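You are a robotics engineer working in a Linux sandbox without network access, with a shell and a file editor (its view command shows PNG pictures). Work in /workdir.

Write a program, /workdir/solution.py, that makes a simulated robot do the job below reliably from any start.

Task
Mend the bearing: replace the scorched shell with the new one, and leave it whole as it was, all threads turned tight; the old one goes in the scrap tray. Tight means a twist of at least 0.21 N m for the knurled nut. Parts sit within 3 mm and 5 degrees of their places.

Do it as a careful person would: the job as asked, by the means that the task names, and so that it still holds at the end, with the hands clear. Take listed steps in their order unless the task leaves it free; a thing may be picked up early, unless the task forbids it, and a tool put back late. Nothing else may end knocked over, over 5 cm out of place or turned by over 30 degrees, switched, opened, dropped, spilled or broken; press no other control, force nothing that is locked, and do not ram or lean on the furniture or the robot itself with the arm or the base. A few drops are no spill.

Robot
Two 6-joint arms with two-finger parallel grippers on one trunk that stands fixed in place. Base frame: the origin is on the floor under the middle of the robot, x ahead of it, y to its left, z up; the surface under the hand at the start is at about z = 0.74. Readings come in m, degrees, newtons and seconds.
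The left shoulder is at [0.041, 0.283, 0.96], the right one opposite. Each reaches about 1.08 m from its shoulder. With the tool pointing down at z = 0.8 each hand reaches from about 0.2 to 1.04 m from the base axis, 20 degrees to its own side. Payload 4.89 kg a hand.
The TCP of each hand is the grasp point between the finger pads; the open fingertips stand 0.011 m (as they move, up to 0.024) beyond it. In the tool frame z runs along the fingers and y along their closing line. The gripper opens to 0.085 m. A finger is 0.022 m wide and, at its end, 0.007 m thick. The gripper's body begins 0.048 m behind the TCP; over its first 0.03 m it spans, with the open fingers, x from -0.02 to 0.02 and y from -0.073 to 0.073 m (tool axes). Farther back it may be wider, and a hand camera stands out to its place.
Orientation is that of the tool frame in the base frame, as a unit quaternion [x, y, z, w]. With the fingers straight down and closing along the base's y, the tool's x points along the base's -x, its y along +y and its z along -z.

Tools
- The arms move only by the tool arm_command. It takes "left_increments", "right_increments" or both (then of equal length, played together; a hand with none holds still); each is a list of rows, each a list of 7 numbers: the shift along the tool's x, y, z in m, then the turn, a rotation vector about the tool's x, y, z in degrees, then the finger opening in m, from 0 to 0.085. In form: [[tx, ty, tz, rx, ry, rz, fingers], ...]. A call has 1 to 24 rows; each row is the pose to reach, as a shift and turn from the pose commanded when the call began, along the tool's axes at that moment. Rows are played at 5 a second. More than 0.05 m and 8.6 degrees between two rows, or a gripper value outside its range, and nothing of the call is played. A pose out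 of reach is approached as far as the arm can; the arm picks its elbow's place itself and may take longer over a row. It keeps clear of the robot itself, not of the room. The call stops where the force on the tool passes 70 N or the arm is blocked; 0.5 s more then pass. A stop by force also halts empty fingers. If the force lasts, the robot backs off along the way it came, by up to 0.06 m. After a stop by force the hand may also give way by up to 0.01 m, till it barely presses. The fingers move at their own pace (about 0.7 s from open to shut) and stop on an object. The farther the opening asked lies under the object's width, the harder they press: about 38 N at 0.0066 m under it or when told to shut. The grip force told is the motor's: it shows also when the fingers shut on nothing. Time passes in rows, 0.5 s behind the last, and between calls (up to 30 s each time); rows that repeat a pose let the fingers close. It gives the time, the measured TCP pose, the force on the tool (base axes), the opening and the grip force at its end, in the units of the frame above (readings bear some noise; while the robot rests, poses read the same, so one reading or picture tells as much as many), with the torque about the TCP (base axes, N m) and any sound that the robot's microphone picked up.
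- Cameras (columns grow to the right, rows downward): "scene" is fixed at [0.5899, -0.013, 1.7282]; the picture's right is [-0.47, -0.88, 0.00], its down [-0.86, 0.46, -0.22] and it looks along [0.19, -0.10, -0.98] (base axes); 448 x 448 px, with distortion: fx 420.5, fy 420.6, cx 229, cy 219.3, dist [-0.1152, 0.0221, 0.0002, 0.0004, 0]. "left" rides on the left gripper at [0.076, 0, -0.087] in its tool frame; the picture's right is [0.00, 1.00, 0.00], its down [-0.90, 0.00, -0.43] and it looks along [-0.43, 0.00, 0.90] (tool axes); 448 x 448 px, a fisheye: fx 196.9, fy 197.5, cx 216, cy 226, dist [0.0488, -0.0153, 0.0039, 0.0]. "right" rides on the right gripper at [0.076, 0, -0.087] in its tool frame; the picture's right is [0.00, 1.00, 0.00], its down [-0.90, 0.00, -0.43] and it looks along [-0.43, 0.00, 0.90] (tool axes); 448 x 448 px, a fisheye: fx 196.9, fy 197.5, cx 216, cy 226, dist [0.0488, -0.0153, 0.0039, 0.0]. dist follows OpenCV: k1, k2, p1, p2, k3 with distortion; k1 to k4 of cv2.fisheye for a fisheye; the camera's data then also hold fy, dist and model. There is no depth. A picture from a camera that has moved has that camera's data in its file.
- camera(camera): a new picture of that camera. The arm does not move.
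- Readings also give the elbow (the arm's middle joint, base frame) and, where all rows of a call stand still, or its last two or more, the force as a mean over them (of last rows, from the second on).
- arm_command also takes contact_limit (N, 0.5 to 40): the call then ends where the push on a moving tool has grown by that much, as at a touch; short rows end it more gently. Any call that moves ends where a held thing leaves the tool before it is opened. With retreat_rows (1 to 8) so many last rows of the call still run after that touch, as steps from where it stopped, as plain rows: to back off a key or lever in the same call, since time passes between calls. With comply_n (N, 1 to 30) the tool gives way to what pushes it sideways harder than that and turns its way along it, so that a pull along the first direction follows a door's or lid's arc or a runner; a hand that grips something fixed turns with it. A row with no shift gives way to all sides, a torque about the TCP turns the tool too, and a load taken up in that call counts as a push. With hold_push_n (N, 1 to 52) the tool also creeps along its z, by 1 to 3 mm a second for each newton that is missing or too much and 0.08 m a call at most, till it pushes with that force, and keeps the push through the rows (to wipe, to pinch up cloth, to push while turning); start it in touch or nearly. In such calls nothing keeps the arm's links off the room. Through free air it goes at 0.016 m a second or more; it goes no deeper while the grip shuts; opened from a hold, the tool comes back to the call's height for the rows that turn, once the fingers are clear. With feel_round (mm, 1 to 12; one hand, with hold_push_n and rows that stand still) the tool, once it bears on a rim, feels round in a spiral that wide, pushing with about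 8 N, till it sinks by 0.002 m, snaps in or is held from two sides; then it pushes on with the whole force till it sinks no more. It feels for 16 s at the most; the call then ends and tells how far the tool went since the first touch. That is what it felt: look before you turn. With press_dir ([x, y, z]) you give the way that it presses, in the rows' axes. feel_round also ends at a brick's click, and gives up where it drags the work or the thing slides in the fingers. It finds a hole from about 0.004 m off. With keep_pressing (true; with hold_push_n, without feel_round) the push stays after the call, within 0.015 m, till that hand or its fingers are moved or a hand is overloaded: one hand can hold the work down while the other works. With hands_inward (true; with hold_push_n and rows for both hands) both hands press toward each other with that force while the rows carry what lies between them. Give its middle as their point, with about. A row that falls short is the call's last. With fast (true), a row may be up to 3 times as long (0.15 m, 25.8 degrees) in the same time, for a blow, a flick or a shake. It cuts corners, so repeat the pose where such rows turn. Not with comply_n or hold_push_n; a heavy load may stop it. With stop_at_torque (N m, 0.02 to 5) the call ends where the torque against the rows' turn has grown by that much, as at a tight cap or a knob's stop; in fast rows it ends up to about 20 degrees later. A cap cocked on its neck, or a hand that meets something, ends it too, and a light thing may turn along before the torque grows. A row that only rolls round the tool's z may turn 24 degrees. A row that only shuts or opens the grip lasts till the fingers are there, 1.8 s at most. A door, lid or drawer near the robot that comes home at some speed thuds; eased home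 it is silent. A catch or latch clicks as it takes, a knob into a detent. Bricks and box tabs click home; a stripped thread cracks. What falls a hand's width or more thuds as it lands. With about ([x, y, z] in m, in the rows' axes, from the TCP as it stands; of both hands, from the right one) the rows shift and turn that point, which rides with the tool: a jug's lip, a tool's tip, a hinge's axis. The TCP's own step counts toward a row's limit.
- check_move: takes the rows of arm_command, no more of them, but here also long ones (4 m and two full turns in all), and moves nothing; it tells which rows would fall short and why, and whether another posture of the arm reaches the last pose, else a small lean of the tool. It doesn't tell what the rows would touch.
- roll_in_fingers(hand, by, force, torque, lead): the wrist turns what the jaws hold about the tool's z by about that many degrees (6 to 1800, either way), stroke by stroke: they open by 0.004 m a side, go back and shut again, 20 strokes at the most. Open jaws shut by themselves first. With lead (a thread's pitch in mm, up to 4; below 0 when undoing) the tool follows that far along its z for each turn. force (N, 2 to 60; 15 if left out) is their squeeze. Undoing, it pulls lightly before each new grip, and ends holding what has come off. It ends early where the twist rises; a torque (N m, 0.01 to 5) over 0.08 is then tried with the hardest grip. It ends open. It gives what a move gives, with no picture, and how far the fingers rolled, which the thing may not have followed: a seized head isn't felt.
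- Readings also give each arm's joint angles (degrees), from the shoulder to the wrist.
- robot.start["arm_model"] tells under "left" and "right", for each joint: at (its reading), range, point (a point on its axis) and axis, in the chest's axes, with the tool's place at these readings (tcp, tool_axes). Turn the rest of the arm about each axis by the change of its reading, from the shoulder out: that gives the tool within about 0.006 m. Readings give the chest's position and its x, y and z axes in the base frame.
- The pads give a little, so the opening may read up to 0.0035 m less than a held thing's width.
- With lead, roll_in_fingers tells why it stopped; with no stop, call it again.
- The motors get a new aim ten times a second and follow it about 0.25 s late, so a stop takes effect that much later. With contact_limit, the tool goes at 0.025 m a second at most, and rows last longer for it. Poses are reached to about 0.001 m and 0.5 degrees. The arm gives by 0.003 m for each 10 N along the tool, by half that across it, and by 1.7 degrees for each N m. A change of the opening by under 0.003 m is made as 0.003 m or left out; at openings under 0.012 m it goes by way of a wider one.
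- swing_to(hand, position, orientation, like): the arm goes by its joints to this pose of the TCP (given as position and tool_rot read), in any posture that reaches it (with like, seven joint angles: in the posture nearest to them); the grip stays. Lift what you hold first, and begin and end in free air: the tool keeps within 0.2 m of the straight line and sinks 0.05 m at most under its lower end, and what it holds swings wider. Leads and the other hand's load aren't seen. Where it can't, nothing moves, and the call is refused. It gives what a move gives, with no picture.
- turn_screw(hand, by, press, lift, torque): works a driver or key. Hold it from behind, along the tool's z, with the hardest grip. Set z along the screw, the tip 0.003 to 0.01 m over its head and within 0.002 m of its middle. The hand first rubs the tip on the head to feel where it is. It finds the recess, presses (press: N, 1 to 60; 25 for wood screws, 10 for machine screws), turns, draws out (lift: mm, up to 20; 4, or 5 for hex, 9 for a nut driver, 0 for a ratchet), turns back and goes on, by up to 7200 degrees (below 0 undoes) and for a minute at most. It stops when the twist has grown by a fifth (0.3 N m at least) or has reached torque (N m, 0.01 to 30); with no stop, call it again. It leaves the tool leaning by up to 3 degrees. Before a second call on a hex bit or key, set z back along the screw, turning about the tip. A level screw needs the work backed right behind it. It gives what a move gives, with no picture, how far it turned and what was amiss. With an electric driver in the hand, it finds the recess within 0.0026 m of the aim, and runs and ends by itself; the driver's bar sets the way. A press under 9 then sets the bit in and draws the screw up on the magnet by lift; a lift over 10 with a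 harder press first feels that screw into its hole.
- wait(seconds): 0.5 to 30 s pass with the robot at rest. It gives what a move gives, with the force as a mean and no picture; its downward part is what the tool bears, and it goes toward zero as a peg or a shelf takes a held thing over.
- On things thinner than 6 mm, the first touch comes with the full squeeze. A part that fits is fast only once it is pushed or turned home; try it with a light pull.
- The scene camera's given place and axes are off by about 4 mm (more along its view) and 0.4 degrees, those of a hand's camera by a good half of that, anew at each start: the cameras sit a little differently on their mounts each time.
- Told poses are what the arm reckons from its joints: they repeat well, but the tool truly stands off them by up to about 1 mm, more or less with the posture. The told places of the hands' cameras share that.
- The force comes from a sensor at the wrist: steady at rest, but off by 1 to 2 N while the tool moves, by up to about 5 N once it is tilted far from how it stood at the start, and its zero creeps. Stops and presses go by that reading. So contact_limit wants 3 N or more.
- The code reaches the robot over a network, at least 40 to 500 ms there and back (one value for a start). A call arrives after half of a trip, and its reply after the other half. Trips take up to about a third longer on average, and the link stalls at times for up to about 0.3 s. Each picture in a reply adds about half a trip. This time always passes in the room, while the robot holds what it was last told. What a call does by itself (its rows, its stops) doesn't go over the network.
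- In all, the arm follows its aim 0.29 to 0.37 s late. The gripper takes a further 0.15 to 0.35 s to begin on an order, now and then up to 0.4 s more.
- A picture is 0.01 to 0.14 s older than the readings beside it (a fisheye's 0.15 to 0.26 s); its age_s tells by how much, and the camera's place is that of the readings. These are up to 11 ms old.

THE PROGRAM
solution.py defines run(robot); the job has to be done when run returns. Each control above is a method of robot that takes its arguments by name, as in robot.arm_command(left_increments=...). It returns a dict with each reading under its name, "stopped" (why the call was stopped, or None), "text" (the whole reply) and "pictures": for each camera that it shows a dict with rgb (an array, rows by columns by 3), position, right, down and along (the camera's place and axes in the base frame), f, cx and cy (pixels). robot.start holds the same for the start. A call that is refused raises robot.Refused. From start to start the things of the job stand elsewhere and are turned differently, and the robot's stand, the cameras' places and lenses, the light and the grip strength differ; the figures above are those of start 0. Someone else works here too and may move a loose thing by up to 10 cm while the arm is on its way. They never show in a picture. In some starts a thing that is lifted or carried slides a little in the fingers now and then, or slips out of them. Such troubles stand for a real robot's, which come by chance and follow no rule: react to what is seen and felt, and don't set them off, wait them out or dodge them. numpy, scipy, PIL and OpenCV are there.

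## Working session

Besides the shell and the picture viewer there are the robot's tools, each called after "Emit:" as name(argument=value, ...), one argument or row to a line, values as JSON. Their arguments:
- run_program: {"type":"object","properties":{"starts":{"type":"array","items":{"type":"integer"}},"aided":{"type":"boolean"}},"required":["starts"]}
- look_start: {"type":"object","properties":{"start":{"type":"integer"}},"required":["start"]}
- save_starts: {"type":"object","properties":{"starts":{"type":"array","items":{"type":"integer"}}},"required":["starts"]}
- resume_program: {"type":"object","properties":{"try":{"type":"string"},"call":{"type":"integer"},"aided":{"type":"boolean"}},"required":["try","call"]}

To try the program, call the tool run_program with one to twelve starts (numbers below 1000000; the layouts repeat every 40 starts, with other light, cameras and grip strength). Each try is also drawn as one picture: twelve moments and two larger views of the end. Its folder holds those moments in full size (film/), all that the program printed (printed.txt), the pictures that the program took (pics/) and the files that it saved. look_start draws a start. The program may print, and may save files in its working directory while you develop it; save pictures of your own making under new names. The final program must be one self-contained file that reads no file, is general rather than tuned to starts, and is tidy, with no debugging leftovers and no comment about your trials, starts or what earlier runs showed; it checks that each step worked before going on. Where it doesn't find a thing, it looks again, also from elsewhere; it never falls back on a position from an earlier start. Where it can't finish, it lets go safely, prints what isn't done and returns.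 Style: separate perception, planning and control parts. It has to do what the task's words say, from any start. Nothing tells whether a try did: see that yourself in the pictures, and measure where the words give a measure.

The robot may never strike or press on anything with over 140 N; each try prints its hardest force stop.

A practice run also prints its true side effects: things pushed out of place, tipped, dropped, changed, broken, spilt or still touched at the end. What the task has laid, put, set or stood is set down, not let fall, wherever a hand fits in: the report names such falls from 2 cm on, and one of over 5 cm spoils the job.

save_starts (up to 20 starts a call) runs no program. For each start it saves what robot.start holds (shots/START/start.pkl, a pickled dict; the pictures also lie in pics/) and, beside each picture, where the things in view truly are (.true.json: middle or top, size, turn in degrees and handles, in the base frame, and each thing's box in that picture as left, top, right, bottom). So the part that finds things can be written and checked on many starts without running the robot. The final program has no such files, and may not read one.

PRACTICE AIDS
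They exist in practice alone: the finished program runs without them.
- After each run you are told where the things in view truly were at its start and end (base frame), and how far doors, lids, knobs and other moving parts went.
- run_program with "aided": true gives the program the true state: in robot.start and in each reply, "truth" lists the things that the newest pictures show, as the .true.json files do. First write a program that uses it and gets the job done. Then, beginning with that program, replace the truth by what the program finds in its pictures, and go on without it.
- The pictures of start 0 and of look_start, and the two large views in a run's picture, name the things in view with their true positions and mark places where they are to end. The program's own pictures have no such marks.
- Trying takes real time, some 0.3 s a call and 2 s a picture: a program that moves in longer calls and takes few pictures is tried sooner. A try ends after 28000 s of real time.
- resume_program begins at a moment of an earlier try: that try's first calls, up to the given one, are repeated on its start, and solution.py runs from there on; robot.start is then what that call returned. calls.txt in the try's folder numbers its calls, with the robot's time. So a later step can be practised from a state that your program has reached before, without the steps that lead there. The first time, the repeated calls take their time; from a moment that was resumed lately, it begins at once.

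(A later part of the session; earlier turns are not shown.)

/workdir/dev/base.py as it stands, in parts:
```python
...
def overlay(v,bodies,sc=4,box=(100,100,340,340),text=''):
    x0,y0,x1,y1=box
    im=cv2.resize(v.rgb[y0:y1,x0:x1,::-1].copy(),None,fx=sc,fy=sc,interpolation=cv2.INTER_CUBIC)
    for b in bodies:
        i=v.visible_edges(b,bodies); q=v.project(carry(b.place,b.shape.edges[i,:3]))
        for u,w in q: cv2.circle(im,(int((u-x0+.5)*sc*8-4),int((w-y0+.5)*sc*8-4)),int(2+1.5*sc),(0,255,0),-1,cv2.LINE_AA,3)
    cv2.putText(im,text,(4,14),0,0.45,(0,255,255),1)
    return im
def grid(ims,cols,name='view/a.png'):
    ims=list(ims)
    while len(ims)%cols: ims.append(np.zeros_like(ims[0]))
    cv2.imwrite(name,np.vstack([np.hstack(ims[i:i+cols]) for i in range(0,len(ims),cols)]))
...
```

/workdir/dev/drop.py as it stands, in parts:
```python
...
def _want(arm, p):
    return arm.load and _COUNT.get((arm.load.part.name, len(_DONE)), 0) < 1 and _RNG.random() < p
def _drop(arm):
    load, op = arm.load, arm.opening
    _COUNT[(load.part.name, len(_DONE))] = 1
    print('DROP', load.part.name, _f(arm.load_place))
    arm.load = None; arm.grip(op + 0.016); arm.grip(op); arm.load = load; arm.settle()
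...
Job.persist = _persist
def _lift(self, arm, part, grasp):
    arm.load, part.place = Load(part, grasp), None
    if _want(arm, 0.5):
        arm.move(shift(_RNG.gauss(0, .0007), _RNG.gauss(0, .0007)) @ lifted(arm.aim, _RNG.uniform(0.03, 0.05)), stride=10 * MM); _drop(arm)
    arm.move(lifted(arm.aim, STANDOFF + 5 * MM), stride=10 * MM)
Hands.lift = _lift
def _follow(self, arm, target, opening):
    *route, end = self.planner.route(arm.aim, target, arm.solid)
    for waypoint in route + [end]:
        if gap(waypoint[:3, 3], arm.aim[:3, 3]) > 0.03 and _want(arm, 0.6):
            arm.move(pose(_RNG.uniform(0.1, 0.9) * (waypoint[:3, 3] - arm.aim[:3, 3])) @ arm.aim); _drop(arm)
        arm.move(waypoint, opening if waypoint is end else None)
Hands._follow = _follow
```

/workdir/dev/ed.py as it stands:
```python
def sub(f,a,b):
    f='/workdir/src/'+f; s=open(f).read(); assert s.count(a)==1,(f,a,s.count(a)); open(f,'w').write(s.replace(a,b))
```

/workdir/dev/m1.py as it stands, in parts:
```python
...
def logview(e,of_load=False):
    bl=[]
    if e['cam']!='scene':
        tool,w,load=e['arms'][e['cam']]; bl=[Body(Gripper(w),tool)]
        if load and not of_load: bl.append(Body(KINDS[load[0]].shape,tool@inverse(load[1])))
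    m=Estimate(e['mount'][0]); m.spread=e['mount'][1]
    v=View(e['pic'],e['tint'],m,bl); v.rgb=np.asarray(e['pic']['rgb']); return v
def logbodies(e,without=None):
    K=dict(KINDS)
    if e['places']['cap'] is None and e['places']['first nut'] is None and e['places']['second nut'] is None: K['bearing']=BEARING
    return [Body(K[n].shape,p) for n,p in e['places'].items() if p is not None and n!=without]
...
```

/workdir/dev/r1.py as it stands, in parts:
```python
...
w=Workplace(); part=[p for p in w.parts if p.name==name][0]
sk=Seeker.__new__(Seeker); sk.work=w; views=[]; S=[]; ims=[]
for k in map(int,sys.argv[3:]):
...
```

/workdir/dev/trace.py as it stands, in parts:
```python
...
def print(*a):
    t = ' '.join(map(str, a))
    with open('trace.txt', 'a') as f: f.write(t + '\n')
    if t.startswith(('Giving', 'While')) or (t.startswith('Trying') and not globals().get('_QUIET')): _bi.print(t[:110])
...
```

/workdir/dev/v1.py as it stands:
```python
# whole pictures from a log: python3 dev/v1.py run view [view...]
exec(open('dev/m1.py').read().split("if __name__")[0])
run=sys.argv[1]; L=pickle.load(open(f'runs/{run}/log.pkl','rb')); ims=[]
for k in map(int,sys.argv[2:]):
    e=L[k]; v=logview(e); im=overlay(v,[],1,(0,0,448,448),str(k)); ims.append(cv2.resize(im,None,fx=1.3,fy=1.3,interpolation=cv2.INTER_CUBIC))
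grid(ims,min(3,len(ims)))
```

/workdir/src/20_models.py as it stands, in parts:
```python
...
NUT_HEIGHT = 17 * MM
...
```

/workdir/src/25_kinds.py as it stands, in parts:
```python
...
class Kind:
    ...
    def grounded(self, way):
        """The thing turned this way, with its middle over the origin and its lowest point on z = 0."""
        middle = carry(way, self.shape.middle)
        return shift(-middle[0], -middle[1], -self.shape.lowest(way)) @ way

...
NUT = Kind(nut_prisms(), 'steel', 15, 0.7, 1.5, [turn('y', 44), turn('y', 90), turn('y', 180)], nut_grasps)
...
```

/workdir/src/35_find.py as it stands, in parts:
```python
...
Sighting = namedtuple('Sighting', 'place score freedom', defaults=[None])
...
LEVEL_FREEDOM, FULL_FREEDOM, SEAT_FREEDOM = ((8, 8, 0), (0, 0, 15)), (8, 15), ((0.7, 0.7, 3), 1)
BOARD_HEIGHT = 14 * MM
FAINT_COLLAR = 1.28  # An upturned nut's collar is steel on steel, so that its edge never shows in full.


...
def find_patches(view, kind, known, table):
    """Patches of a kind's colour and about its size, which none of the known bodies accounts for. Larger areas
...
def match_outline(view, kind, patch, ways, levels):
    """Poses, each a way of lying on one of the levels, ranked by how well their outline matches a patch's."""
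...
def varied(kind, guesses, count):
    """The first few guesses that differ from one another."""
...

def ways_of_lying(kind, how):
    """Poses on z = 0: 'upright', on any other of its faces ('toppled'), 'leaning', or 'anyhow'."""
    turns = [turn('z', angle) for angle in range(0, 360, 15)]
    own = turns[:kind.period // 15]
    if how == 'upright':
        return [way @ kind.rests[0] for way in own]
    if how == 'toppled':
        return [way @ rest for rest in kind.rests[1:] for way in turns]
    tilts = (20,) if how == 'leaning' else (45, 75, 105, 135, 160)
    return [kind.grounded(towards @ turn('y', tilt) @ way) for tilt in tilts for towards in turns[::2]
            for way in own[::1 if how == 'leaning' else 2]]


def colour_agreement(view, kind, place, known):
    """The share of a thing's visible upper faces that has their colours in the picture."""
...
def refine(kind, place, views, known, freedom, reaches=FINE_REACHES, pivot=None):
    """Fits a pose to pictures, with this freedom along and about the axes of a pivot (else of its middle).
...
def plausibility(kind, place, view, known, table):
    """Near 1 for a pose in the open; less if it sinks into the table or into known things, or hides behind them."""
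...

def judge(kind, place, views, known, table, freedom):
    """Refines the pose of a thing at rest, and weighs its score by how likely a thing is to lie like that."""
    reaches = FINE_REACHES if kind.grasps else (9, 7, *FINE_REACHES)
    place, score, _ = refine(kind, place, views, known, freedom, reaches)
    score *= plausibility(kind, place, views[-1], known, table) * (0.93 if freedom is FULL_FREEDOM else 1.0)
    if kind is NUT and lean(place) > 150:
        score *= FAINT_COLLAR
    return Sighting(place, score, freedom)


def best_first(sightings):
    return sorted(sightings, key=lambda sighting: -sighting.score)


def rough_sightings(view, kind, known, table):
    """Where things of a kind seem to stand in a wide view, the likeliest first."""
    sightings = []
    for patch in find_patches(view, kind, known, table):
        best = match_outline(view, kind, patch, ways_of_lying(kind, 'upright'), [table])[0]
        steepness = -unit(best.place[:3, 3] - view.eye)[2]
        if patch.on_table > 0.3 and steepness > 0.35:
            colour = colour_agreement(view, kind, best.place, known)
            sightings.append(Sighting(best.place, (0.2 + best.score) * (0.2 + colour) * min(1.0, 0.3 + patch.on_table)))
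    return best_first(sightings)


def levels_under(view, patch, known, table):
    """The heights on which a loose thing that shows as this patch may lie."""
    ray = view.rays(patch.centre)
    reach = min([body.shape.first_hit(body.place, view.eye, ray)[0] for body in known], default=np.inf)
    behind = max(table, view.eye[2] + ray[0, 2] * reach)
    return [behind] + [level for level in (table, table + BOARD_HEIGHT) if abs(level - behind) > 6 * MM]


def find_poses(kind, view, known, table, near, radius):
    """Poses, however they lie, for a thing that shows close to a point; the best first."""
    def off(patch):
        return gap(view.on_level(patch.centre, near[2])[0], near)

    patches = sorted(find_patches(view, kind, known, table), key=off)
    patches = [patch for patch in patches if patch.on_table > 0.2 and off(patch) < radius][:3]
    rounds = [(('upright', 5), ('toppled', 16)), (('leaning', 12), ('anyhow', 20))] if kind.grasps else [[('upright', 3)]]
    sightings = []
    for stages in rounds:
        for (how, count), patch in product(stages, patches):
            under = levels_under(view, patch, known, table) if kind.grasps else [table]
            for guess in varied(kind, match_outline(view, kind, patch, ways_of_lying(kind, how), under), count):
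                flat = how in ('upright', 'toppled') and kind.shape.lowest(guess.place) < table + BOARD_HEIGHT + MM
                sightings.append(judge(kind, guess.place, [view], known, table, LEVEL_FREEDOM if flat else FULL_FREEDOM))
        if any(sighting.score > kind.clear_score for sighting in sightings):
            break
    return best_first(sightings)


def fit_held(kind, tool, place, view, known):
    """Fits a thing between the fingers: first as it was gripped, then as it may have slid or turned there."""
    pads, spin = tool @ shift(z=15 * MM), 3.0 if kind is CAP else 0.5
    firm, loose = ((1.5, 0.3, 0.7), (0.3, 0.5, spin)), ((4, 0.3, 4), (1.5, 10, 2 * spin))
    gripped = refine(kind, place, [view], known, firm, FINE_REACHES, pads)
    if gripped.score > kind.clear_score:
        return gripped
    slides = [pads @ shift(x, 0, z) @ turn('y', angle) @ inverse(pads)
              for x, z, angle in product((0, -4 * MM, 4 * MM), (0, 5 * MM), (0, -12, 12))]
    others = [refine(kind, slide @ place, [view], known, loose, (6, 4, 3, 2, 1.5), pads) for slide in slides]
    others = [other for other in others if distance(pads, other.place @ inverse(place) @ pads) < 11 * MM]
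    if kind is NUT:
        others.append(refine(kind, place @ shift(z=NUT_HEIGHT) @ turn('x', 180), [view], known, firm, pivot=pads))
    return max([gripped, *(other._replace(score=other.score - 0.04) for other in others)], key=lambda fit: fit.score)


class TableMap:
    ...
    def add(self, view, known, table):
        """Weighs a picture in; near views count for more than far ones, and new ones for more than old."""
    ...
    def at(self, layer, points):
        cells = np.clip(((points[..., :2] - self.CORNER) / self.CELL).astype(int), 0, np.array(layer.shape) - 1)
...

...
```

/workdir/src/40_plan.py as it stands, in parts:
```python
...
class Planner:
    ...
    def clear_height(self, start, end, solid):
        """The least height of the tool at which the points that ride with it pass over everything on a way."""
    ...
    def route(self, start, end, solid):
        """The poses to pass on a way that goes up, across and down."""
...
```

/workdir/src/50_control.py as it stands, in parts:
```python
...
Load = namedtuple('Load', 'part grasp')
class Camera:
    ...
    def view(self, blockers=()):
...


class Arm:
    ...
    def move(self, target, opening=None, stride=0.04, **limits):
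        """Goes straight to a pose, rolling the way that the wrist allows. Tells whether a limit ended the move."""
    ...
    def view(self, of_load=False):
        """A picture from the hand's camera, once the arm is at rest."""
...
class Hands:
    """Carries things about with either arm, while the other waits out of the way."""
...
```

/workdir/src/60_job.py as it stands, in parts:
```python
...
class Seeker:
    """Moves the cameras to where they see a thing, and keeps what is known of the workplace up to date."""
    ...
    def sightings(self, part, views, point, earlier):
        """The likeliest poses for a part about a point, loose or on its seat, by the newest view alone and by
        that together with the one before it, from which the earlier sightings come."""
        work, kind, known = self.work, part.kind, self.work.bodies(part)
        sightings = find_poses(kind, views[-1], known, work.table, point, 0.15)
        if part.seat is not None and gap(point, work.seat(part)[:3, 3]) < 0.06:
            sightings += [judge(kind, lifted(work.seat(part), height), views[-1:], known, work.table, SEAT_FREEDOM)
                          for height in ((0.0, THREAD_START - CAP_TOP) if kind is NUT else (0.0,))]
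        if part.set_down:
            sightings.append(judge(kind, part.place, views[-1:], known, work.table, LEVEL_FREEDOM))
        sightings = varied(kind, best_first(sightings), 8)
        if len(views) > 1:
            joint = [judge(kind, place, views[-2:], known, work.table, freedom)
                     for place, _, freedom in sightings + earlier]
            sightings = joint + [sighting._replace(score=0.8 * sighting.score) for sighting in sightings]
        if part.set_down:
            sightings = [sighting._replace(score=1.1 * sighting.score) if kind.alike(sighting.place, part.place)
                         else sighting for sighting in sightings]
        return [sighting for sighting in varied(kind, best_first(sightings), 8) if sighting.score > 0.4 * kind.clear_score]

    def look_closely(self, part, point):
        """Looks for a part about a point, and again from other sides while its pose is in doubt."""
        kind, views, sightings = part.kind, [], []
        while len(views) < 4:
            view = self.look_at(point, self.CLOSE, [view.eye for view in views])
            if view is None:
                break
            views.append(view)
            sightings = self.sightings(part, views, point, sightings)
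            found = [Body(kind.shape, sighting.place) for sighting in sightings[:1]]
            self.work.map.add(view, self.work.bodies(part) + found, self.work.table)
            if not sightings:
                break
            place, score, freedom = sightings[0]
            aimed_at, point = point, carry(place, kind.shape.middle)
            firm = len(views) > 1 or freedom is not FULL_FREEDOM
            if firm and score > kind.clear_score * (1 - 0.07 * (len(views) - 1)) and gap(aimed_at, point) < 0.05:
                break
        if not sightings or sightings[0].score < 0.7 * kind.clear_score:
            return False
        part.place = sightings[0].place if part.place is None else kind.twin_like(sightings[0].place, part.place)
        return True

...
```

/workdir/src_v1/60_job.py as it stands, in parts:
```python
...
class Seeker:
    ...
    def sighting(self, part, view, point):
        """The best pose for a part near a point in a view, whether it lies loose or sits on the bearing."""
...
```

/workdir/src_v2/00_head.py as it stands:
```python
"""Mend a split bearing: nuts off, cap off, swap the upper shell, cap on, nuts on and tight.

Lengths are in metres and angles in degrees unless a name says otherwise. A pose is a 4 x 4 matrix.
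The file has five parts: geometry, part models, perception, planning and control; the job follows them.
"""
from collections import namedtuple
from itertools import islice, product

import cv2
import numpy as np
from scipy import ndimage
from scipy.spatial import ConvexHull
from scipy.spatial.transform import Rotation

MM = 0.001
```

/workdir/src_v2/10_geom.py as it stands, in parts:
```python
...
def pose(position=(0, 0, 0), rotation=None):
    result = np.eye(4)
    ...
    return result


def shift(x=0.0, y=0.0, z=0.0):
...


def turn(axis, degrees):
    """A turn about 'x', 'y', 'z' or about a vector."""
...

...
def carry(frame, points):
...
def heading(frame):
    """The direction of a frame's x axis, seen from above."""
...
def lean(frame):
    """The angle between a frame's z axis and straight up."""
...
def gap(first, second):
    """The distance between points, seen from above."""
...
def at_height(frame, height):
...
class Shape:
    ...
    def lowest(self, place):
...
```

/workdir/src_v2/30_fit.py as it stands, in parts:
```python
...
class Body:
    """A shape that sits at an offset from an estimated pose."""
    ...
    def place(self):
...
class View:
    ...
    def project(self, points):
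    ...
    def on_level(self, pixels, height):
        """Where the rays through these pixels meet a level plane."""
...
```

```bash
cd /workdir; grep -h "DROP" runs/012_start18/trace.txt runs/012_start13/trace.txt | head; (python3 dev/r1.py 012_start11 "first nut" 6 | head -5; python3 dev/r1.py 012_start10 cap 19 20 | grep -A3 "^[0-9]") > /tmp/a.out 2>&1 &
python3 dev/r1.py 012_start13 "first nut" 6 7 8 | grep -A3 "^[0-9]"; wait; cat /tmp/a.out; grep -n "view\|sighting" runs/012_start18/trace.txt | sed -n 8,20p | cut -c1-150
```

```text
DROP first nut [743.2 -87.7 855.4] h111.6 l0.3
DROP second nut [784.7 -1.6 872.2] h146.9 l0.1
DROP cap [775.1 -38.9 847.0] h90.2 l0.2
DROP scorched shell [810.5 -11.3 830.7] h90.0 l0.4
DROP new shell [784.9 -216.6 790.7] h11.4 l18.2
DROP first nut [732.5 24.5 858.7] h111.7 l0.2
DROP second nut [810.7 31.6 880.5] h-33.2 l0.0
DROP cap [811.4 -9.7 826.4] h90.0 l0.5
DROP scorched shell [811.4 -11.0 824.5] h90.0 l0.1
DROP new shell [735.5 14.2 824.4] h144.6 l0.0
6 9.3s [([0.81, 0.032, 0.824], -90.0, 0), ([0.719, 0.011, 0.752], 83.0, 44)]
   0.61 [608.4   4.  764. ] h-178 l118 (8, 15)
   0.60 [719.   10.2 755.3] h122 l168 (8, 15)
   0.56 [721.4   9.9 756. ] h-106 l33 (8, 15)
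--
7 4.8s [([0.81, 0.032, 0.824], -90.0, 0), ([0.719, 0.011, 0.752], 83.0, 44)]
   0.60 [718.3  10.1 754.9] h130 l173 (8, 15)
   0.52 [720.1  12.4 752.3] h-126 l44 ((8, 8, 0), (0, 0, 15))
   0.49 [717.7   9.2 752.3] h56 l44 ((8, 8, 0), (0, 0, 15))
--
8 6.2s [([0.81, 0.032, 0.824], -90.0, 0), ([0.719, 0.011, 0.752], 83.0, 44)]
   0.61 [717.8   9.8 758.4] h135 l170 (8, 15)
   0.60 [721.1  11.7 752.3] h-129 l44 ((8, 8, 0), (0, 0, 15))
   0.53 [718.2   7.9 748.7] h-4 l0 ((8, 8, 0), (0, 0, 15))
6 9.1s [([0.81, 0.032, 0.824], -90.0, 0), ([0.935, -0.061, 0.748], -26.0, 0)]
   0.61 [617.2 -46.9 760.7] h-179 l128 (8, 15)
   0.55 [614.3 -48.5 754.8] h-154 l51 (8, 15)
   0.47 [623.  -48.2 765.9] h-165 l44 ((8, 8, 0), (0, 0, 15))
   0.45 [615.2 -81.7 763. ] h151 l51 (8, 15)
19 2.0s [([0.727, 0.072, 0.758], -162.0, 129)]
   0.80 [727.8  71.5 758.4] h-162 l128 ((8, 8, 0), (0, 0, 15))
   0.42 [729.5  66.6 772.4] h-162 l128 ((8, 8, 0), (0, 0, 15))
   0.34 [731.6  60.3 758.4] h18 l129 ((8, 8, 0), (0, 0, 15))
--
20 4.1s [([0.727, 0.072, 0.758], -162.0, 129)]
   0.77 [727.9  71.3 758.4] h-162 l128 ((8, 8, 0), (0, 0, 15))
   0.36 [731.6  60.3 758.4] h18 l129 ((8, 8, 0), (0, 0, 15))
   0.36 [728.2  70.6 772.4] h-163 l128 ((8, 8, 0), (0, 0, 15))
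67:  view 6 (#67) left
68:  sighting first nut 0.75L mid [690.4, -153.8, 748.8] h2 l0 ['[0.81, 0.032, 0.824] y-90 t0', '[0.688, -0.154, 0.748] y-139 t180'] next ['0.75'] (0.
70:  view 7 (#70) left
75:  sighting first nut 0.69L mid [689.1, -154.3, 748.8] h11 l0 ['[0.81, 0.032, 0.824] y-90 t0', '[0.688, -0.154, 0.748] y-139 t180'] next ['0.47'] (0
119:  view 8 (#113) left
120:  sighting second nut 0.51F mid [725.7, 38.9, 756.5] h27 l81 ['[0.726, 0.042, 0.752] y66 t44', '[0.688, -0.154, 0.748] y-139 t180'] next ['0.49'] 
123:  view 9 (#117) left
134:  sighting second nut 0.48F mid [726.2, 38.2, 758.5] h36 l81 ['[0.726, 0.042, 0.752] y66 t44', '[0.688, -0.154, 0.748] y-139 t180'] next ['0.45'] 
138:  view 10 (#122) left
149:  sighting second nut 0.60F mid [726.0, 40.8, 752.0] h34 l39 ['[0.726, 0.042, 0.752] y66 t44', '[0.688, -0.154, 0.748] y-139 t180'] next ['0.54'] 
151:  view 11 (#125) left
162:  sighting second nut 0.60F mid [725.7, 41.4, 752.6] h20 l49 ['[0.726, 0.042, 0.752] y66 t44', '[0.688, -0.154, 0.748] y-139 t180'] next ['0.50'] 
176:  view 12 (#138) left
```

```bash
cd /workdir; cat > dev/n4.py <<'EOF'
exec(open('dev/m1.py').read().split("if __name__")[0])
ims=[]
for run,ks,ref in (('012_start13',(6,7,8,9),8),('012_start18',(8,9,10,11),10)):
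    L=pickle.load(open(f'runs/{run}/log.pkl','rb'))
    e=L[ref]; t=[t for t in e['truth'] if t['name']=='knurled nut' and t['tilt']==44][0]; c=np.array(t['centre'])
    known=[b for b in logbodies(e) if b.shape is not NUT.shape or np.linalg.norm(b.place[:3,3]-c)>0.05 and b.place[2,3]<0.82]
    P=find_poses(NUT,logview(e),known,e['table'],c,0.03)[0].place
    for k in ks:
        v=logview(L[k]); s=judge(NUT,P,[v],known,e['table'],LEVEL_FREEDOM)
        print(run,k,'%.2f'%s.score,'col %.2f'%colour_agreement(v,NUT,s.place,known),np.round(carry(s.place,NUT.shape.middle)*1000,1),'h%.0f'%heading(s.place))
        q=np.clip(v.project(c[None])[0].astype(int),25,420); box=(q[0]-22,q[1]-22,q[0]+22,q[1]+22)
        ims.append(overlay(v,[],5,box,'%s %d'%(run[9:],k)))
        ims.append(overlay(v,[Body(NUT.shape,s.place)],5,box))
        v.rgb=np.uint8(np.dstack([v.masks['steel']*255]*3)); ims.append(overlay(v,[],5,box))
grid(ims,6)
EOF
python3 dev/n4.py
```

```text
012_start13 6 0.51 col 0.71 [720.5  11.8 752.3] h-129
012_start13 7 0.53 col 0.75 [720.6  12.2 752.3] h-134
012_start13 8 0.74 col 0.81 [721.7  11.1 752.3] h-135
012_start13 9 0.33 col 0.62 [721.4  12.2 752.3] h-126
012_start18 8 0.39 col 0.45 [724.6  41.1 752.4] h23
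012_start18 9 0.54 col 0.71 [726.6  40.8 752.4] h31
012_start18 10 0.75 col 0.73 [725.4  40.9 752.4] h30
012_start18 11 0.56 col 0.83 [725.5  41.5 752.4] h34
```

View /workdir/view/a.png

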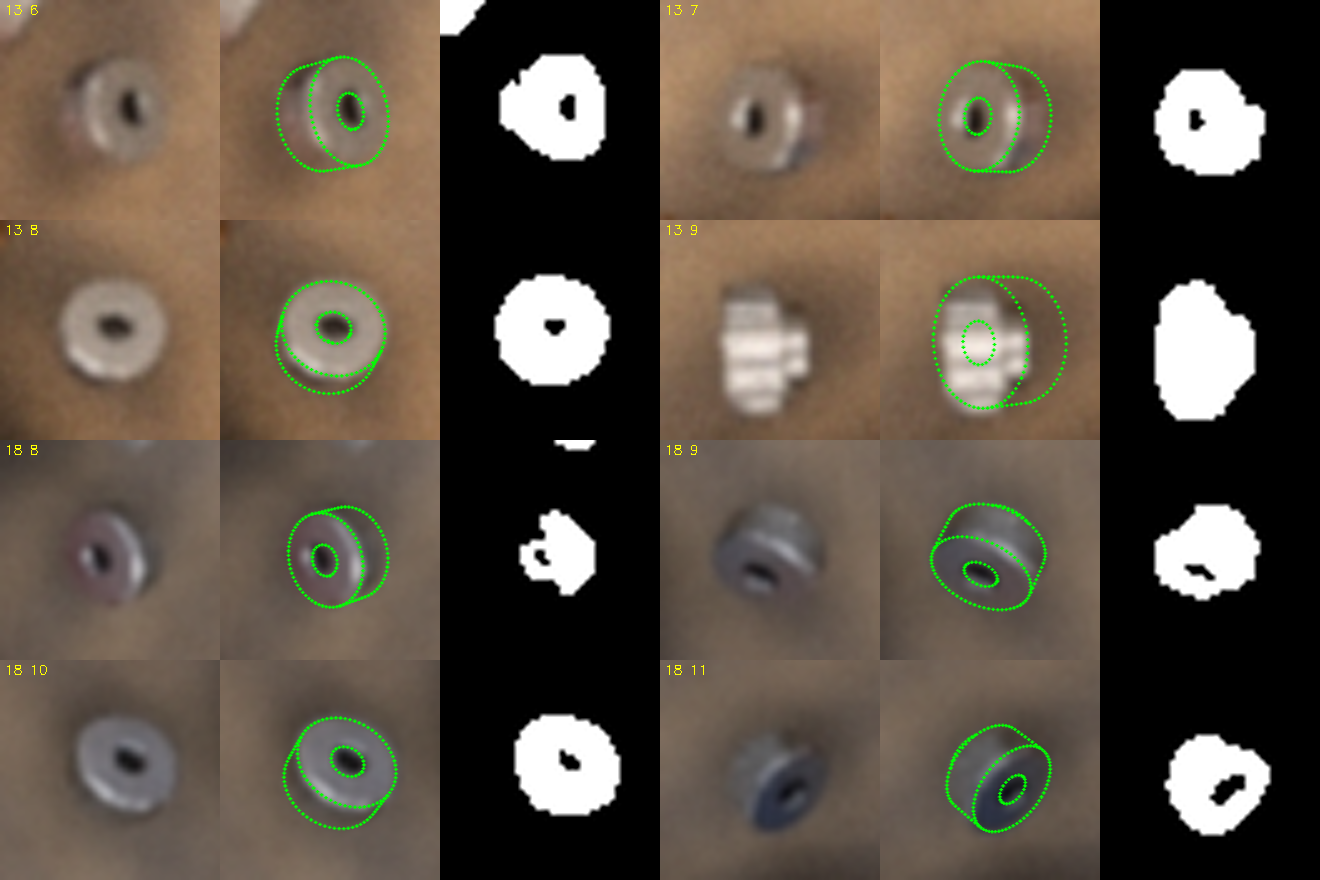

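```bash
cd /workdir; cat > /tmp/e4.py <<'EOF'
exec(open('/workdir/dev/ed.py').read())
sub('00_head.py','from scipy.spatial import ConvexHull','from scipy.spatial import ConvexHull, KDTree')
sub('35_find.py','''def judge(kind, place, views, known, table, freedom):''','''def touches(kind, place, known):
    """Whether a thing at this place has one of the known bodies to lean on."""
    own = KDTree(carry(place, kind.shape.outline))
    return any(own.query(carry(body.place, body.shape.points), distance_upper_bound=5 * MM)[0].min() < np.inf
               for body in known)


def judge(kind, place, views, known, table, freedom):''')
sub('35_find.py','''    score *= plausibility(kind, place, views[-1], known, table) * (0.93 if freedom is FULL_FREEDOM else 1.0)
    if kind is NUT and lean(place) > 150:
''','''    score *= plausibility(kind, place, views[-1], known, table)
    if freedom is FULL_FREEDOM:
        score *= 0.93 if touches(kind, place, known) else 0.75
    elif kind is NUT and lean(place) > 150:
''')
sub('60_job.py','''        sightings = find_poses(kind, views[-1], known, work.table, point, 0.15)
''','''        sightings = [sighting for sighting in find_poses(kind, views[-1], known, work.table, point, 0.15)
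                     if work.map.at(work.map.inland, sighting.place[:3, 3]) > 8 * MM]
''')
sub('60_job.py','firm = len(views) > 1 or freedom is not FULL_FREEDOM','firm = len(views) > 1 or (freedom is not FULL_FREEDOM and lean(place) < 10)')
s=open('/workdir/dev/r1.py').read()
s=s.replace("sk=Seeker.__new__","for k,e in enumerate(L[:6]): w.map.add(logview(e),logbodies(e if k else L[1]),e['table'])\nsk=Seeker.__new__")
open('/workdir/dev/r1.py','w').write(s)
EOF
python3 /tmp/e4.py; (python3 dev/r1.py 012_start11 "first nut" 6 | head -5; python3 dev/r1.py 012_start18 "second nut" 8 9 10 11 | grep -A3 "^[0-9]") > /tmp/a.out 2>&1 &
python3 dev/r1.py 012_start13 "first nut" 6 7 8 | grep -A3 "^[0-9]"; python3 dev/r1.py 012_start18 "first nut" 6 7 | grep -A3 "^[0-9]";  wait; cat /tmp/a.out
```

```text
6 9.2s [([0.81, 0.032, 0.824], -90.0, 0), ([0.719, 0.011, 0.752], 83.0, 44)]
   0.56 [720.5   8.6 762.7] h-63 l180 ((8, 8, 0), (0, 0, 15))
   0.54 [719.4   9.5 748.7] h-60 l180 ((8, 8, 0), (0, 0, 15))
   0.53 [718.3  11.7 752.3] h-62 l44 ((8, 8, 0), (0, 0, 15))
--
7 11.0s [([0.81, 0.032, 0.824], -90.0, 0), ([0.719, 0.011, 0.752], 83.0, 44)]
   0.56 [718.6   9.4 748.7] h-50 l180 ((8, 8, 0), (0, 0, 15))
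   0.56 [717.9   9.7 762.7] h-43 l180 ((8, 8, 0), (0, 0, 15))
   0.52 [720.1  12.4 752.3] h-126 l44 ((8, 8, 0), (0, 0, 15))
--
8 5.8s [([0.81, 0.032, 0.824], -90.0, 0), ([0.719, 0.011, 0.752], 83.0, 44)]
   0.63 [718.6   9.2 748.7] h-45 l180 ((8, 8, 0), (0, 0, 15))
   0.60 [721.1  11.7 752.3] h-129 l44 ((8, 8, 0), (0, 0, 15))
   0.59 [718.8   8.6 762.7] h63 l180 ((8, 8, 0), (0, 0, 15))
6 1.1s [([0.81, 0.032, 0.824], -90.0, 0), ([0.688, -0.154, 0.748], -139.0, 180)]
   0.80 [ 692.7 -152.6  762.8] h-153 l180 ((8, 8, 0), (0, 0, 15))
   0.75 [ 690.4 -153.8  748.8] h2 l0 ((8, 8, 0), (0, 0, 15))
   0.75 [ 694.6 -152.1  762.8] h-5 l0 ((8, 8, 0), (0, 0, 15))
--
7 2.8s [([0.81, 0.032, 0.824], -90.0, 0), ([0.688, -0.154, 0.748], -139.0, 180)]
   0.76 [ 688.4 -156.1  762.8] h-147 l180 ((8, 8, 0), (0, 0, 15))
   0.69 [ 689.1 -154.3  748.8] h11 l0 ((8, 8, 0), (0, 0, 15))
   0.51 [ 685.2 -155.1  752.4] h14 l44 ((8, 8, 0), (0, 0, 15))
6 9.4s [([0.81, 0.032, 0.824], -90.0, 0), ([0.935, -0.061, 0.748], -26.0, 0)]
   0.49 [611.3 -47.5 751.9] h-163 l44 ((8, 8, 0), (0, 0, 15))
   0.49 [617.2 -46.9 760.7] h-179 l128 (8, 15)
   0.47 [623.  -48.2 765.9] h-165 l44 ((8, 8, 0), (0, 0, 15))
   0.42 [606.7 -80.6 751.9] h141 l44 ((8, 8, 0), (0, 0, 15))
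8 7.9s [([0.726, 0.042, 0.752], 66.0, 44), ([0.688, -0.154, 0.748], -139.0, 180)]
   0.50 [724.2  38.4 754. ] h59 l90 ((8, 8, 0), (0, 0, 15))
   0.49 [727.1  38.1 754. ] h-151 l90 ((8, 8, 0), (0, 0, 15))
   0.47 [726.5  42.9 754. ] h68 l90 ((8, 8, 0), (0, 0, 15))
--
9 7.9s [([0.726, 0.042, 0.752], 66.0, 44), ([0.688, -0.154, 0.748], -139.0, 180)]
   0.58 [729.6  41.1 748.8] h-43 l180 ((8, 8, 0), (0, 0, 15))
   0.52 [728.2  39.7 762.8] h42 l180 ((8, 8, 0), (0, 0, 15))
   0.47 [724.5  38.3 754. ] h59 l90 ((8, 8, 0), (0, 0, 15))
--
10 3.9s [([0.726, 0.042, 0.752], 66.0, 44), ([0.688, -0.154, 0.748], -139.0, 180)]
   0.62 [726.   40.6 752.4] h36 l44 ((8, 8, 0), (0, 0, 15))
   0.57 [728.8  41.8 748.8] h-120 l180 ((8, 8, 0), (0, 0, 15))
   0.54 [726.9  43.1 752.4] h-69 l44 ((8, 8, 0), (0, 0, 15))
--
11 9.8s [([0.726, 0.042, 0.752], 66.0, 44), ([0.688, -0.154, 0.748], -139.0, 180)]
   0.62 [725.6  41.2 752.4] h32 l44 ((8, 8, 0), (0, 0, 15))
   0.55 [728.2  42.4 748.8] h-118 l180 ((8, 8, 0), (0, 0, 15))
   0.52 [728.   44.6 752.4] h-114 l44 ((8, 8, 0), (0, 0, 15))
```

```bash
cd /workdir; cat > /tmp/e5.py <<'EOF'
exec(open('/workdir/dev/ed.py').read())
sub('35_find.py','''    place, score, _ = refine(kind, place, views, known, freedom, reaches)
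    score *= plausibility(kind, place, views[-1], known, table)
    if freedom is FULL_FREEDOM:
        score *= 0.93 if touches(kind, place, known) else 0.75
    elif kind is NUT and lean(place) > 150:
        score *= FAINT_COLLAR
    return Sighting(place, score, freedom)
''','''    place, score, _ = refine(kind, place, views, known, freedom, reaches)
    if kind is NUT and lean(place) > 170:
        # An upturned nut's collar is steel on steel: even a faint one tells it from an upright nut.
        upright = refine(kind, place @ NUT_FLIP, views, known, freedom).score
        score = max(score, 1.05 * upright) if score > 0.8 * upright else score
    if freedom is FULL_FREEDOM or kind.shape.lowest(place) > table + 3 * MM:
        score *= (0.93 if freedom is FULL_FREEDOM else 1.0) if touches(kind, place, known) else 0.75
    return Sighting(place, score * plausibility(kind, place, views[-1], known, table), freedom)
''')
sub('35_find.py','''FAINT_COLLAR = 1.28  # An upturned nut's collar is steel on steel, so that its edge never shows in full.
''','''NUT_FLIP = shift(z=NUT_HEIGHT) @ turn('x', 180)
''')
sub('35_find.py',"place @ shift(z=NUT_HEIGHT) @ turn('x', 180), [view]","place @ NUT_FLIP, [view]")
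sub('35_find.py','''def ways_of_lying(kind, how):
    """Poses on z = 0: 'upright', on any other of its faces ('toppled'), 'leaning', or 'anyhow'."""
    turns = [turn('z', angle) for angle in range(0, 360, 15)]
    own = turns[:kind.period // 15]
    if how == 'upright':
        return [way @ kind.rests[0] for way in own]
    if how == 'toppled':
        return [way @ rest for rest in kind.rests[1:] for way in turns]
    tilts = (20,) if how == 'leaning' else (45, 75, 105, 135, 160)
    return [kind.grounded(towards @ turn('y', tilt) @ way) for tilt in tilts for towards in turns[::2]
            for way in own[::1 if how == 'leaning' else 2]]
''','''def ways_of_resting(kind, rest):
    """Poses on z = 0 in one of a kind's rests, turned every way."""
    return [turn('z', angle) @ rest for angle in range(0, kind.period if abs(rest[2, 2]) > 0.99 else 360, 15)]


def ways_of_leaning(kind, tilts, step):
    """Poses on z = 0 that are tilted by these angles, towards any side and turned in steps about their own z."""
    return [kind.grounded(turn('z', towards) @ turn('y', tilt) @ turn('z', own))
            for tilt, towards, own in product(tilts, range(0, 360, 30), range(0, kind.period, step))]
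''')
sub('35_find.py',"ways_of_lying(kind, 'upright'), [table])[0]","ways_of_resting(kind, kind.rests[0]), [table])[0]")
sub('35_find.py','''    rounds = [(('upright', 5), ('toppled', 16)), (('leaning', 12), ('anyhow', 20))] if kind.grasps else [[('upright', 3)]]
    sightings = []
    for stages in rounds:
        for (how, count), patch in product(stages, patches):
            under = levels_under(view, patch, known, table) if kind.grasps else [table]
            for guess in varied(kind, match_outline(view, kind, patch, ways_of_lying(kind, how), under), count):
                flat = how in ('upright', 'toppled') and kind.shape.lowest(guess.place) < table + BOARD_HEIGHT + MM
                sightings.append(judge(kind, guess.place, [view], known, table, LEVEL_FREEDOM if flat else FULL_FREEDOM))
        if any(sighting.score > kind.clear_score for sighting in sightings):
            break
    return best_first(sightings)
''','''    def fits(ways, count, resting):
        for patch in patches:
            under = levels_under(view, patch, known, table) if kind.grasps else [table]
            for guess in varied(kind, match_outline(view, kind, patch, ways, under), count):
                level = resting and kind.shape.lowest(guess.place) < table + BOARD_HEIGHT + MM
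                yield judge(kind, guess.place, [view], known, table, LEVEL_FREEDOM if level else FULL_FREEDOM)

    sightings = [fit for rest in kind.rests for fit in fits(ways_of_resting(kind, rest), 8 if kind.grasps else 3, True)]
    if kind.grasps and all(sighting.score < kind.clear_score for sighting in sightings):
        sightings += fits(ways_of_leaning(kind, [20], 15), 12, False)
        sightings += fits(ways_of_leaning(kind, [45, 75, 105, 135, 160], 30), 20, False)
    return best_first(sightings)
''')
sub('35_find.py','''off(patch) < radius][:3]
''','''off(patch) < radius][:3]

''')
EOF
python3 /tmp/e5.py; (python3 dev/r1.py 012_start18 "second nut" 8 9 10 11 | grep -A3 "^[0-9]") > /tmp/a.out 2>&1 &
python3 dev/r1.py 012_start13 "first nut" 6 7 8 | grep -A3 "^[0-9]"; python3 dev/r1.py 012_start18 "first nut" 6 7 | grep -A3 "^[0-9]";  wait; cat /tmp/a.out; python3 dev/v1.py 012_start11 6 7
```

```text
6 9.9s [([0.81, 0.032, 0.824], -90.0, 0), ([0.719, 0.011, 0.752], 83.0, 44)]
   0.58 [717.5   9.8 753.9] h-139 l90 ((8, 8, 0), (0, 0, 15))
   0.53 [718.3  11.7 752.3] h-62 l44 ((8, 8, 0), (0, 0, 15))
   0.51 [720.2  12.3 752.3] h-122 l44 ((8, 8, 0), (0, 0, 15))
--
7 12.0s [([0.81, 0.032, 0.824], -90.0, 0), ([0.719, 0.011, 0.752], 83.0, 44)]
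   0.54 [717.6   9.8 753.9] h-134 l90 ((8, 8, 0), (0, 0, 15))
   0.52 [720.1  12.4 752.3] h-126 l44 ((8, 8, 0), (0, 0, 15))
   0.49 [717.7   9.2 752.3] h56 l44 ((8, 8, 0), (0, 0, 15))
--
8 11.3s [([0.81, 0.032, 0.824], -90.0, 0), ([0.719, 0.011, 0.752], 83.0, 44)]
   0.58 [720.4  12.1 752.3] h-122 l44 ((8, 8, 0), (0, 0, 15))
   0.57 [718.6   9.2 748.7] h-165 l180 ((8, 8, 0), (0, 0, 15))
   0.54 [718.3   8.3 748.7] h2 l0 ((8, 8, 0), (0, 0, 15))
6 1.4s [([0.81, 0.032, 0.824], -90.0, 0), ([0.688, -0.154, 0.748], -139.0, 180)]
   0.75 [ 690.4 -153.8  748.8] h2 l0 ((8, 8, 0), (0, 0, 15))
   0.59 [ 688.2 -154.7  748.8] h-180 l180 ((8, 8, 0), (0, 0, 15))
   0.56 [ 694.6 -152.1  762.8] h-5 l0 ((8, 8, 0), (0, 0, 15))
--
7 3.5s [([0.81, 0.032, 0.824], -90.0, 0), ([0.688, -0.154, 0.748], -139.0, 180)]
   0.73 [ 688.5 -154.2  748.8] h-180 l180 ((8, 8, 0), (0, 0, 15))
   0.69 [ 689.1 -154.3  748.8] h11 l0 ((8, 8, 0), (0, 0, 15))
   0.48 [ 688.4 -156.1  762.8] h172 l180 ((8, 8, 0), (0, 0, 15))
8 10.5s [([0.726, 0.042, 0.752], 66.0, 44), ([0.688, -0.154, 0.748], -139.0, 180)]
   0.50 [724.2  38.4 754. ] h59 l90 ((8, 8, 0), (0, 0, 15))
   0.49 [727.1  38.1 754. ] h-151 l90 ((8, 8, 0), (0, 0, 15))
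   0.47 [726.5  42.9 754. ] h68 l90 ((8, 8, 0), (0, 0, 15))
--
9 8.7s [([0.726, 0.042, 0.752], 66.0, 44), ([0.688, -0.154, 0.748], -139.0, 180)]
   0.47 [724.5  38.3 754. ] h59 l90 ((8, 8, 0), (0, 0, 15))
   0.45 [729.6  41.1 748.8] h-169 l180 ((8, 8, 0), (0, 0, 15))
   0.45 [724.7  39.1 754. ] h-38 l90 ((8, 8, 0), (0, 0, 15))
--
10 4.6s [([0.726, 0.042, 0.752], 66.0, 44), ([0.688, -0.154, 0.748], -139.0, 180)]
   0.62 [726.   40.6 752.4] h36 l44 ((8, 8, 0), (0, 0, 15))
   0.54 [726.9  43.1 752.4] h-69 l44 ((8, 8, 0), (0, 0, 15))
   0.53 [728.7  41.9 748.8] h180 l180 ((8, 8, 0), (0, 0, 15))
--
11 12.5s [([0.726, 0.042, 0.752], 66.0, 44), ([0.688, -0.154, 0.748], -139.0, 180)]
   0.62 [725.6  41.2 752.4] h32 l44 ((8, 8, 0), (0, 0, 15))
   0.52 [728.2  42.5 748.8] h177 l180 ((8, 8, 0), (0, 0, 15))
   0.52 [732.   44.2 754. ] h-154 l90 ((8, 8, 0), (0, 0, 15))
```

View /workdir/view/a.png

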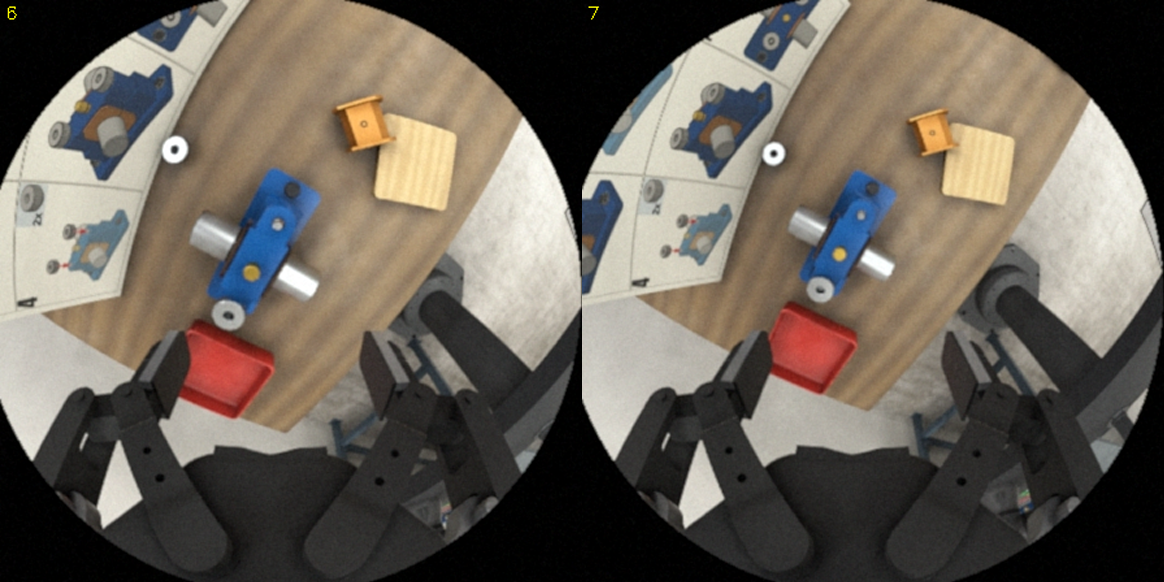

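```bash
cd /workdir; cat > /tmp/e6.py <<'EOF'
exec(open('/workdir/dev/ed.py').read())
sub('35_find.py','if score > 0.8 * upright else score','if score > 0.76 * upright else score')
sub('35_find.py','''        return gap(view.on_level(patch.centre, near[2])[0], near)
''','''        return min(gap(view.on_level(patch.centre, level)[0], near) for level in (table, near[2]))
''')
EOF
python3 /tmp/e6.py; cat > dev/n5.py <<'EOF'
exec(open('dev/m1.py').read().split("if __name__")[0])
rows=[]
for run in sorted(glob.glob('runs/01[12]_*')):
    try: L=pickle.load(open(f'{run}/log.pkl','rb'))
    except Exception: continue
    for k,e in enumerate(L):
        if e['cam']=='scene' or not e['truth'] or k<6 or k%2: continue
        T=[np.array(t['centre']) for t in e['truth'] if t['name']=='knurled nut' and 'centre' in t]
        v=logview(e); known=[b for b in logbodies(e) if b.shape is not NUT.shape]
        for p in find_patches(v,NUT,known,e['table']):
            true=[c for c in T if np.linalg.norm(v.project(c[None])[0]-p.centre)<6]
            P=v.on_level(p.centre,e['table']+.01)[0]
            if gap(P,v.eye)<0.25: rows.append((bool(true),p.on_table,true[0][2] if true else 0,run[5:],k,np.round(P,3)))
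for flag in (True,False):
    print(flag,np.histogram([r[1] for r in rows if r[0]==flag],np.arange(0,1.11,.1))[0])
for r in rows:
    if r[0] and r[1]<0.7 or not r[0] and r[1]>0.55: print(r)
EOF
python3 dev/n5.py | cut -c1-160 | head -70
```

```text
True [  0   0   0   0   0   2   7  11  11  69 246]
False [332  49  52  92  81  54  22  17  25  62 365]
(False, np.float64(1.0), 0, '011_start12', 6, array([ 0.774, -0.002,  0.75 ]))
(False, np.float64(1.0), 0, '011_start12', 8, array([ 0.772, -0.004,  0.75 ]))
(False, np.float64(1.0), 0, '011_start12', 8, array([0.644, 0.09 , 0.75 ]))
(False, np.float64(1.0), 0, '011_start2', 12, array([ 0.638, -0.016,  0.75 ]))
(False, np.float64(1.0), 0, '011_start2', 12, array([0.679, 0.011, 0.75 ]))
(False, np.float64(1.0), 0, '011_start2', 16, array([0.592, 0.019, 0.75 ]))
(False, np.float64(0.9836065573770492), 0, '011_start2', 16, array([0.68 , 0.013, 0.75 ]))
(False, np.float64(1.0), 0, '011_start2', 18, array([0.623, 0.017, 0.75 ]))
(False, np.float64(1.0), 0, '011_start2', 18, array([0.539, 0.016, 0.75 ]))
(False, np.float64(1.0), 0, '011_start2', 24, array([ 0.604, -0.024,  0.75 ]))
(False, np.float64(1.0), 0, '011_start21', 6, array([ 0.772, -0.004,  0.751]))
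(False, np.float64(0.9875), 0, '011_start21', 8, array([ 0.773, -0.002,  0.751]))
(False, np.float64(0.8181818181818182), 0, '011_start21', 14, array([ 0.769, -0.053,  0.751]))
(False, np.float64(0.9818181818181818), 0, '011_start21', 16, array([ 0.811, -0.088,  0.751]))
(False, np.float64(1.0), 0, '011_start21', 16, array([0.81 , 0.065, 0.751]))
(False, np.float64(1.0), 0, '011_start21', 18, array([ 0.802, -0.085,  0.751]))
(False, np.float64(1.0), 0, '011_start21', 18, array([ 0.795, -0.005,  0.751]))
(False, np.float64(0.9705882352941176), 0, '011_start21', 18, array([0.771, 0.004, 0.751]))
(False, np.float64(0.9861111111111112), 0, '011_start21', 20, array([ 0.773, -0.002,  0.751]))
(False, np.float64(1.0), 0, '011_start24', 6, array([ 0.771, -0.001,  0.75 ]))
(False, np.float64(1.0), 0, '011_start24', 8, array([ 0.771, -0.003,  0.75 ]))
(False, np.float64(1.0), 0, '011_start24', 10, array([0.827, 0.075, 0.75 ]))
(False, np.float64(1.0), 0, '011_start24', 10, array([0.807, 0.06 , 0.75 ]))
(False, np.float64(0.7428571428571429), 0, '011_start24', 10, array([1.067, 0.27 , 0.75 ]))
(False, np.float64(0.5614035087719298), 0, '011_start24', 10, array([0.726, 0.274, 0.75 ]))
(False, np.float64(1.0), 0, '011_start24', 12, array([ 0.782, -0.037,  0.75 ]))
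(False, np.float64(1.0), 0, '011_start24', 12, array([ 0.81 , -0.078,  0.75 ]))
(False, np.float64(1.0), 0, '011_start24', 14, array([ 0.81 , -0.078,  0.75 ]))
(False, np.float64(0.9866666666666667), 0, '011_start24', 16, array([ 0.78, -0.04,  0.75]))
(False, np.float64(1.0), 0, '011_start24', 16, array([ 0.81 , -0.078,  0.75 ]))
(False, np.float64(1.0), 0, '011_start24', 18, array([ 0.783, -0.034,  0.75 ]))
(False, np.float64(1.0), 0, '011_start24', 18, array([ 0.81 , -0.078,  0.75 ]))
(False, np.float64(1.0), 0, '011_start24', 20, array([ 0.81 , -0.078,  0.75 ]))
(False, np.float64(1.0), 0, '011_start24', 22, array([ 0.81 , -0.079,  0.75 ]))
(False, np.float64(1.0), 0, '011_start24', 24, array([ 0.81 , -0.078,  0.75 ]))
(False, np.float64(1.0), 0, '011_start24', 26, array([ 0.81 , -0.078,  0.75 ]))
(False, np.float64(1.0), 0, '011_start25', 6, array([0.774, 0.049, 0.749]))
(False, np.float64(1.0), 0, '011_start25', 8, array([0.772, 0.048, 0.749]))
(False, np.float64(1.0), 0, '011_start25', 14, array([ 0.783, -0.035,  0.749]))
(False, np.float64(1.0), 0, '011_start25', 18, array([ 0.785, -0.038,  0.749]))
(False, np.float64(1.0), 0, '011_start25', 18, array([0.779, 0.07 , 0.749]))
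(False, np.float64(1.0), 0, '011_start25', 22, array([ 0.788, -0.038,  0.749]))
(False, np.float64(1.0), 0, '011_start28', 10, array([ 0.652, -0.104,  0.75 ]))
(False, np.float64(0.9625), 0, '011_start28', 10, array([ 0.541, -0.092,  0.75 ]))
(False, np.float64(0.5605095541401274), 0, '011_start28', 10, array([0.646, 0.224, 0.75 ]))
(False, np.float64(1.0), 0, '011_start28', 12, array([ 0.537, -0.069,  0.75 ]))
(False, np.float64(1.0), 0, '011_start28', 12, array([ 0.531, -0.022,  0.75 ]))
(False, np.float64(1.0), 0, '011_start28', 16, array([ 0.535, -0.073,  0.75 ]))
(False, np.float64(1.0), 0, '011_start28', 16, array([ 0.531, -0.021,  0.75 ]))
(False, np.float64(1.0), 0, '011_start28', 18, array([ 0.626, -0.122,  0.75 ]))
(False, np.float64(1.0), 0, '011_start28', 18, array([ 0.563, -0.062,  0.75 ]))
(False, np.float64(1.0), 0, '011_start28', 20, array([ 0.53 , -0.023,  0.75 ]))
(False, np.float64(1.0), 0, '011_start28', 20, array([ 0.597, -0.076,  0.75 ]))
(False, np.float64(0.991869918699187), 0, '011_start28', 22, array([ 0.541, -0.095,  0.75 ]))
(False, np.float64(1.0), 0, '011_start3', 6, array([0.78 , 0.097, 0.751]))
(False, np.float64(1.0), 0, '011_start3', 8, array([0.775, 0.097, 0.751]))
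(False, np.float64(1.0), 0, '011_start3', 10, array([0.809, 0.021, 0.751]))
(False, np.float64(1.0), 0, '011_start3', 10, array([ 0.764, -0.09 ,  0.751]))
(False, np.float64(0.9850746268656716), 0, '011_start3', 10, array([ 0.807, -0.112,  0.751]))
(False, np.float64(0.9615384615384616), 0, '011_start3', 10, array([ 0.792, -0.108,  0.751]))
(False, np.float64(0.9090909090909091), 0, '011_start3', 10, array([ 0.763, -0.113,  0.751]))
(False, np.float64(1.0), 0, '011_start3', 12, array([0.811, 0.02 , 0.751]))
(False, np.float64(0.8333333333333334), 0, '011_start3', 12, array([ 0.763, -0.116,  0.751]))
(False, np.float64(0.8666666666666667), 0, '011_start3', 12, array([ 0.793, -0.115,  0.751]))
(False, np.float64(1.0), 0, '011_start3', 14, array([0.818, 0.162, 0.751]))
(False, np.float64(1.0), 0, '011_start3', 14, array([0.802, 0.152, 0.751]))
(False, np.float64(1.0), 0, '011_start3', 14, array([0.831, 0.116, 0.751]))
(False, np.float64(1.0), 0, '011_start3', 14, array([0.851, 0.081, 0.751]))Traceback (most recent call last):
  File "/workdir/dev/n5.py", line 17, in <module>
    if r[0] and r[1]<0.7 or not r[0] and r[1]>0.55: print(r)
                                                    ~~~~~^^^
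BrokenPipeError: [Errno 32] Broken pipe
```

```bash
cd /workdir; cat > /tmp/e7.py <<'EOF'
exec(open('/workdir/dev/ed.py').read())
sub('35_find.py','''    patches = sorted(find_patches(view, kind, known, table), key=off)
    patches = [patch for patch in patches if patch.on_table > 0.2 and off(patch) < radius][:3]
''','''    least_on_table = 0.45 if kind is NUT else 0.2
    patches = sorted(find_patches(view, kind, known, table), key=off)
    patches = [patch for patch in patches if patch.on_table > least_on_table and off(patch) < radius][:4]
''')
s=open('/workdir/dev/drop.py').read()
i=s.index('def _lift')
s=s[:i]+'''def _lift(self, arm, part, grasp):
    arm.load, part.place, part.set_down = Load(part, grasp), None, False
    height = max(self.planner.clear_height(arm.aim, arm.aim, arm.solid), arm.aim[2, 3] + 5 * MM)
    if _want(arm, 0.4):
        arm.move(shift(_RNG.gauss(0, .0007), _RNG.gauss(0, .0007)) @ at_height(arm.aim, height - _RNG.uniform(0, 0.3) * (height - arm.aim[2, 3])), stride=10 * MM); _drop(arm)
    arm.move(at_height(arm.aim, height), stride=10 * MM)
Hands.lift = _lift
def _follow(self, arm, target, opening):
    *route, end = self.planner.route(arm.aim, target, arm.solid)
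    for waypoint in route + [end]:
        if gap(waypoint[:3, 3], arm.aim[:3, 3]) > 0.03 and _want(arm, 0.5):
            arm.move(pose(_RNG.uniform(0.1, 0.9) * (waypoint[:3, 3] - arm.aim[:3, 3])) @ arm.aim, stride=20 * MM); _drop(arm)
        arm.move(waypoint, opening if waypoint is end else None, 20 * MM if arm.load else 40 * MM)
Hands._follow = _follow
'''
open('/workdir/dev/drop.py','w').write(s)
EOF
grep -c "least_on_table" src/35_find.py; python3 /tmp/e7.py; python3 dev/r1.py 012_start11 "first nut" 6 | head -5; dev/mk.sh
```

```text
0
6 3.3s [([0.81, 0.032, 0.824], -90.0, 0), ([0.935, -0.061, 0.748], -26.0, 0)]
import 4.0s
2045 solution.py
```

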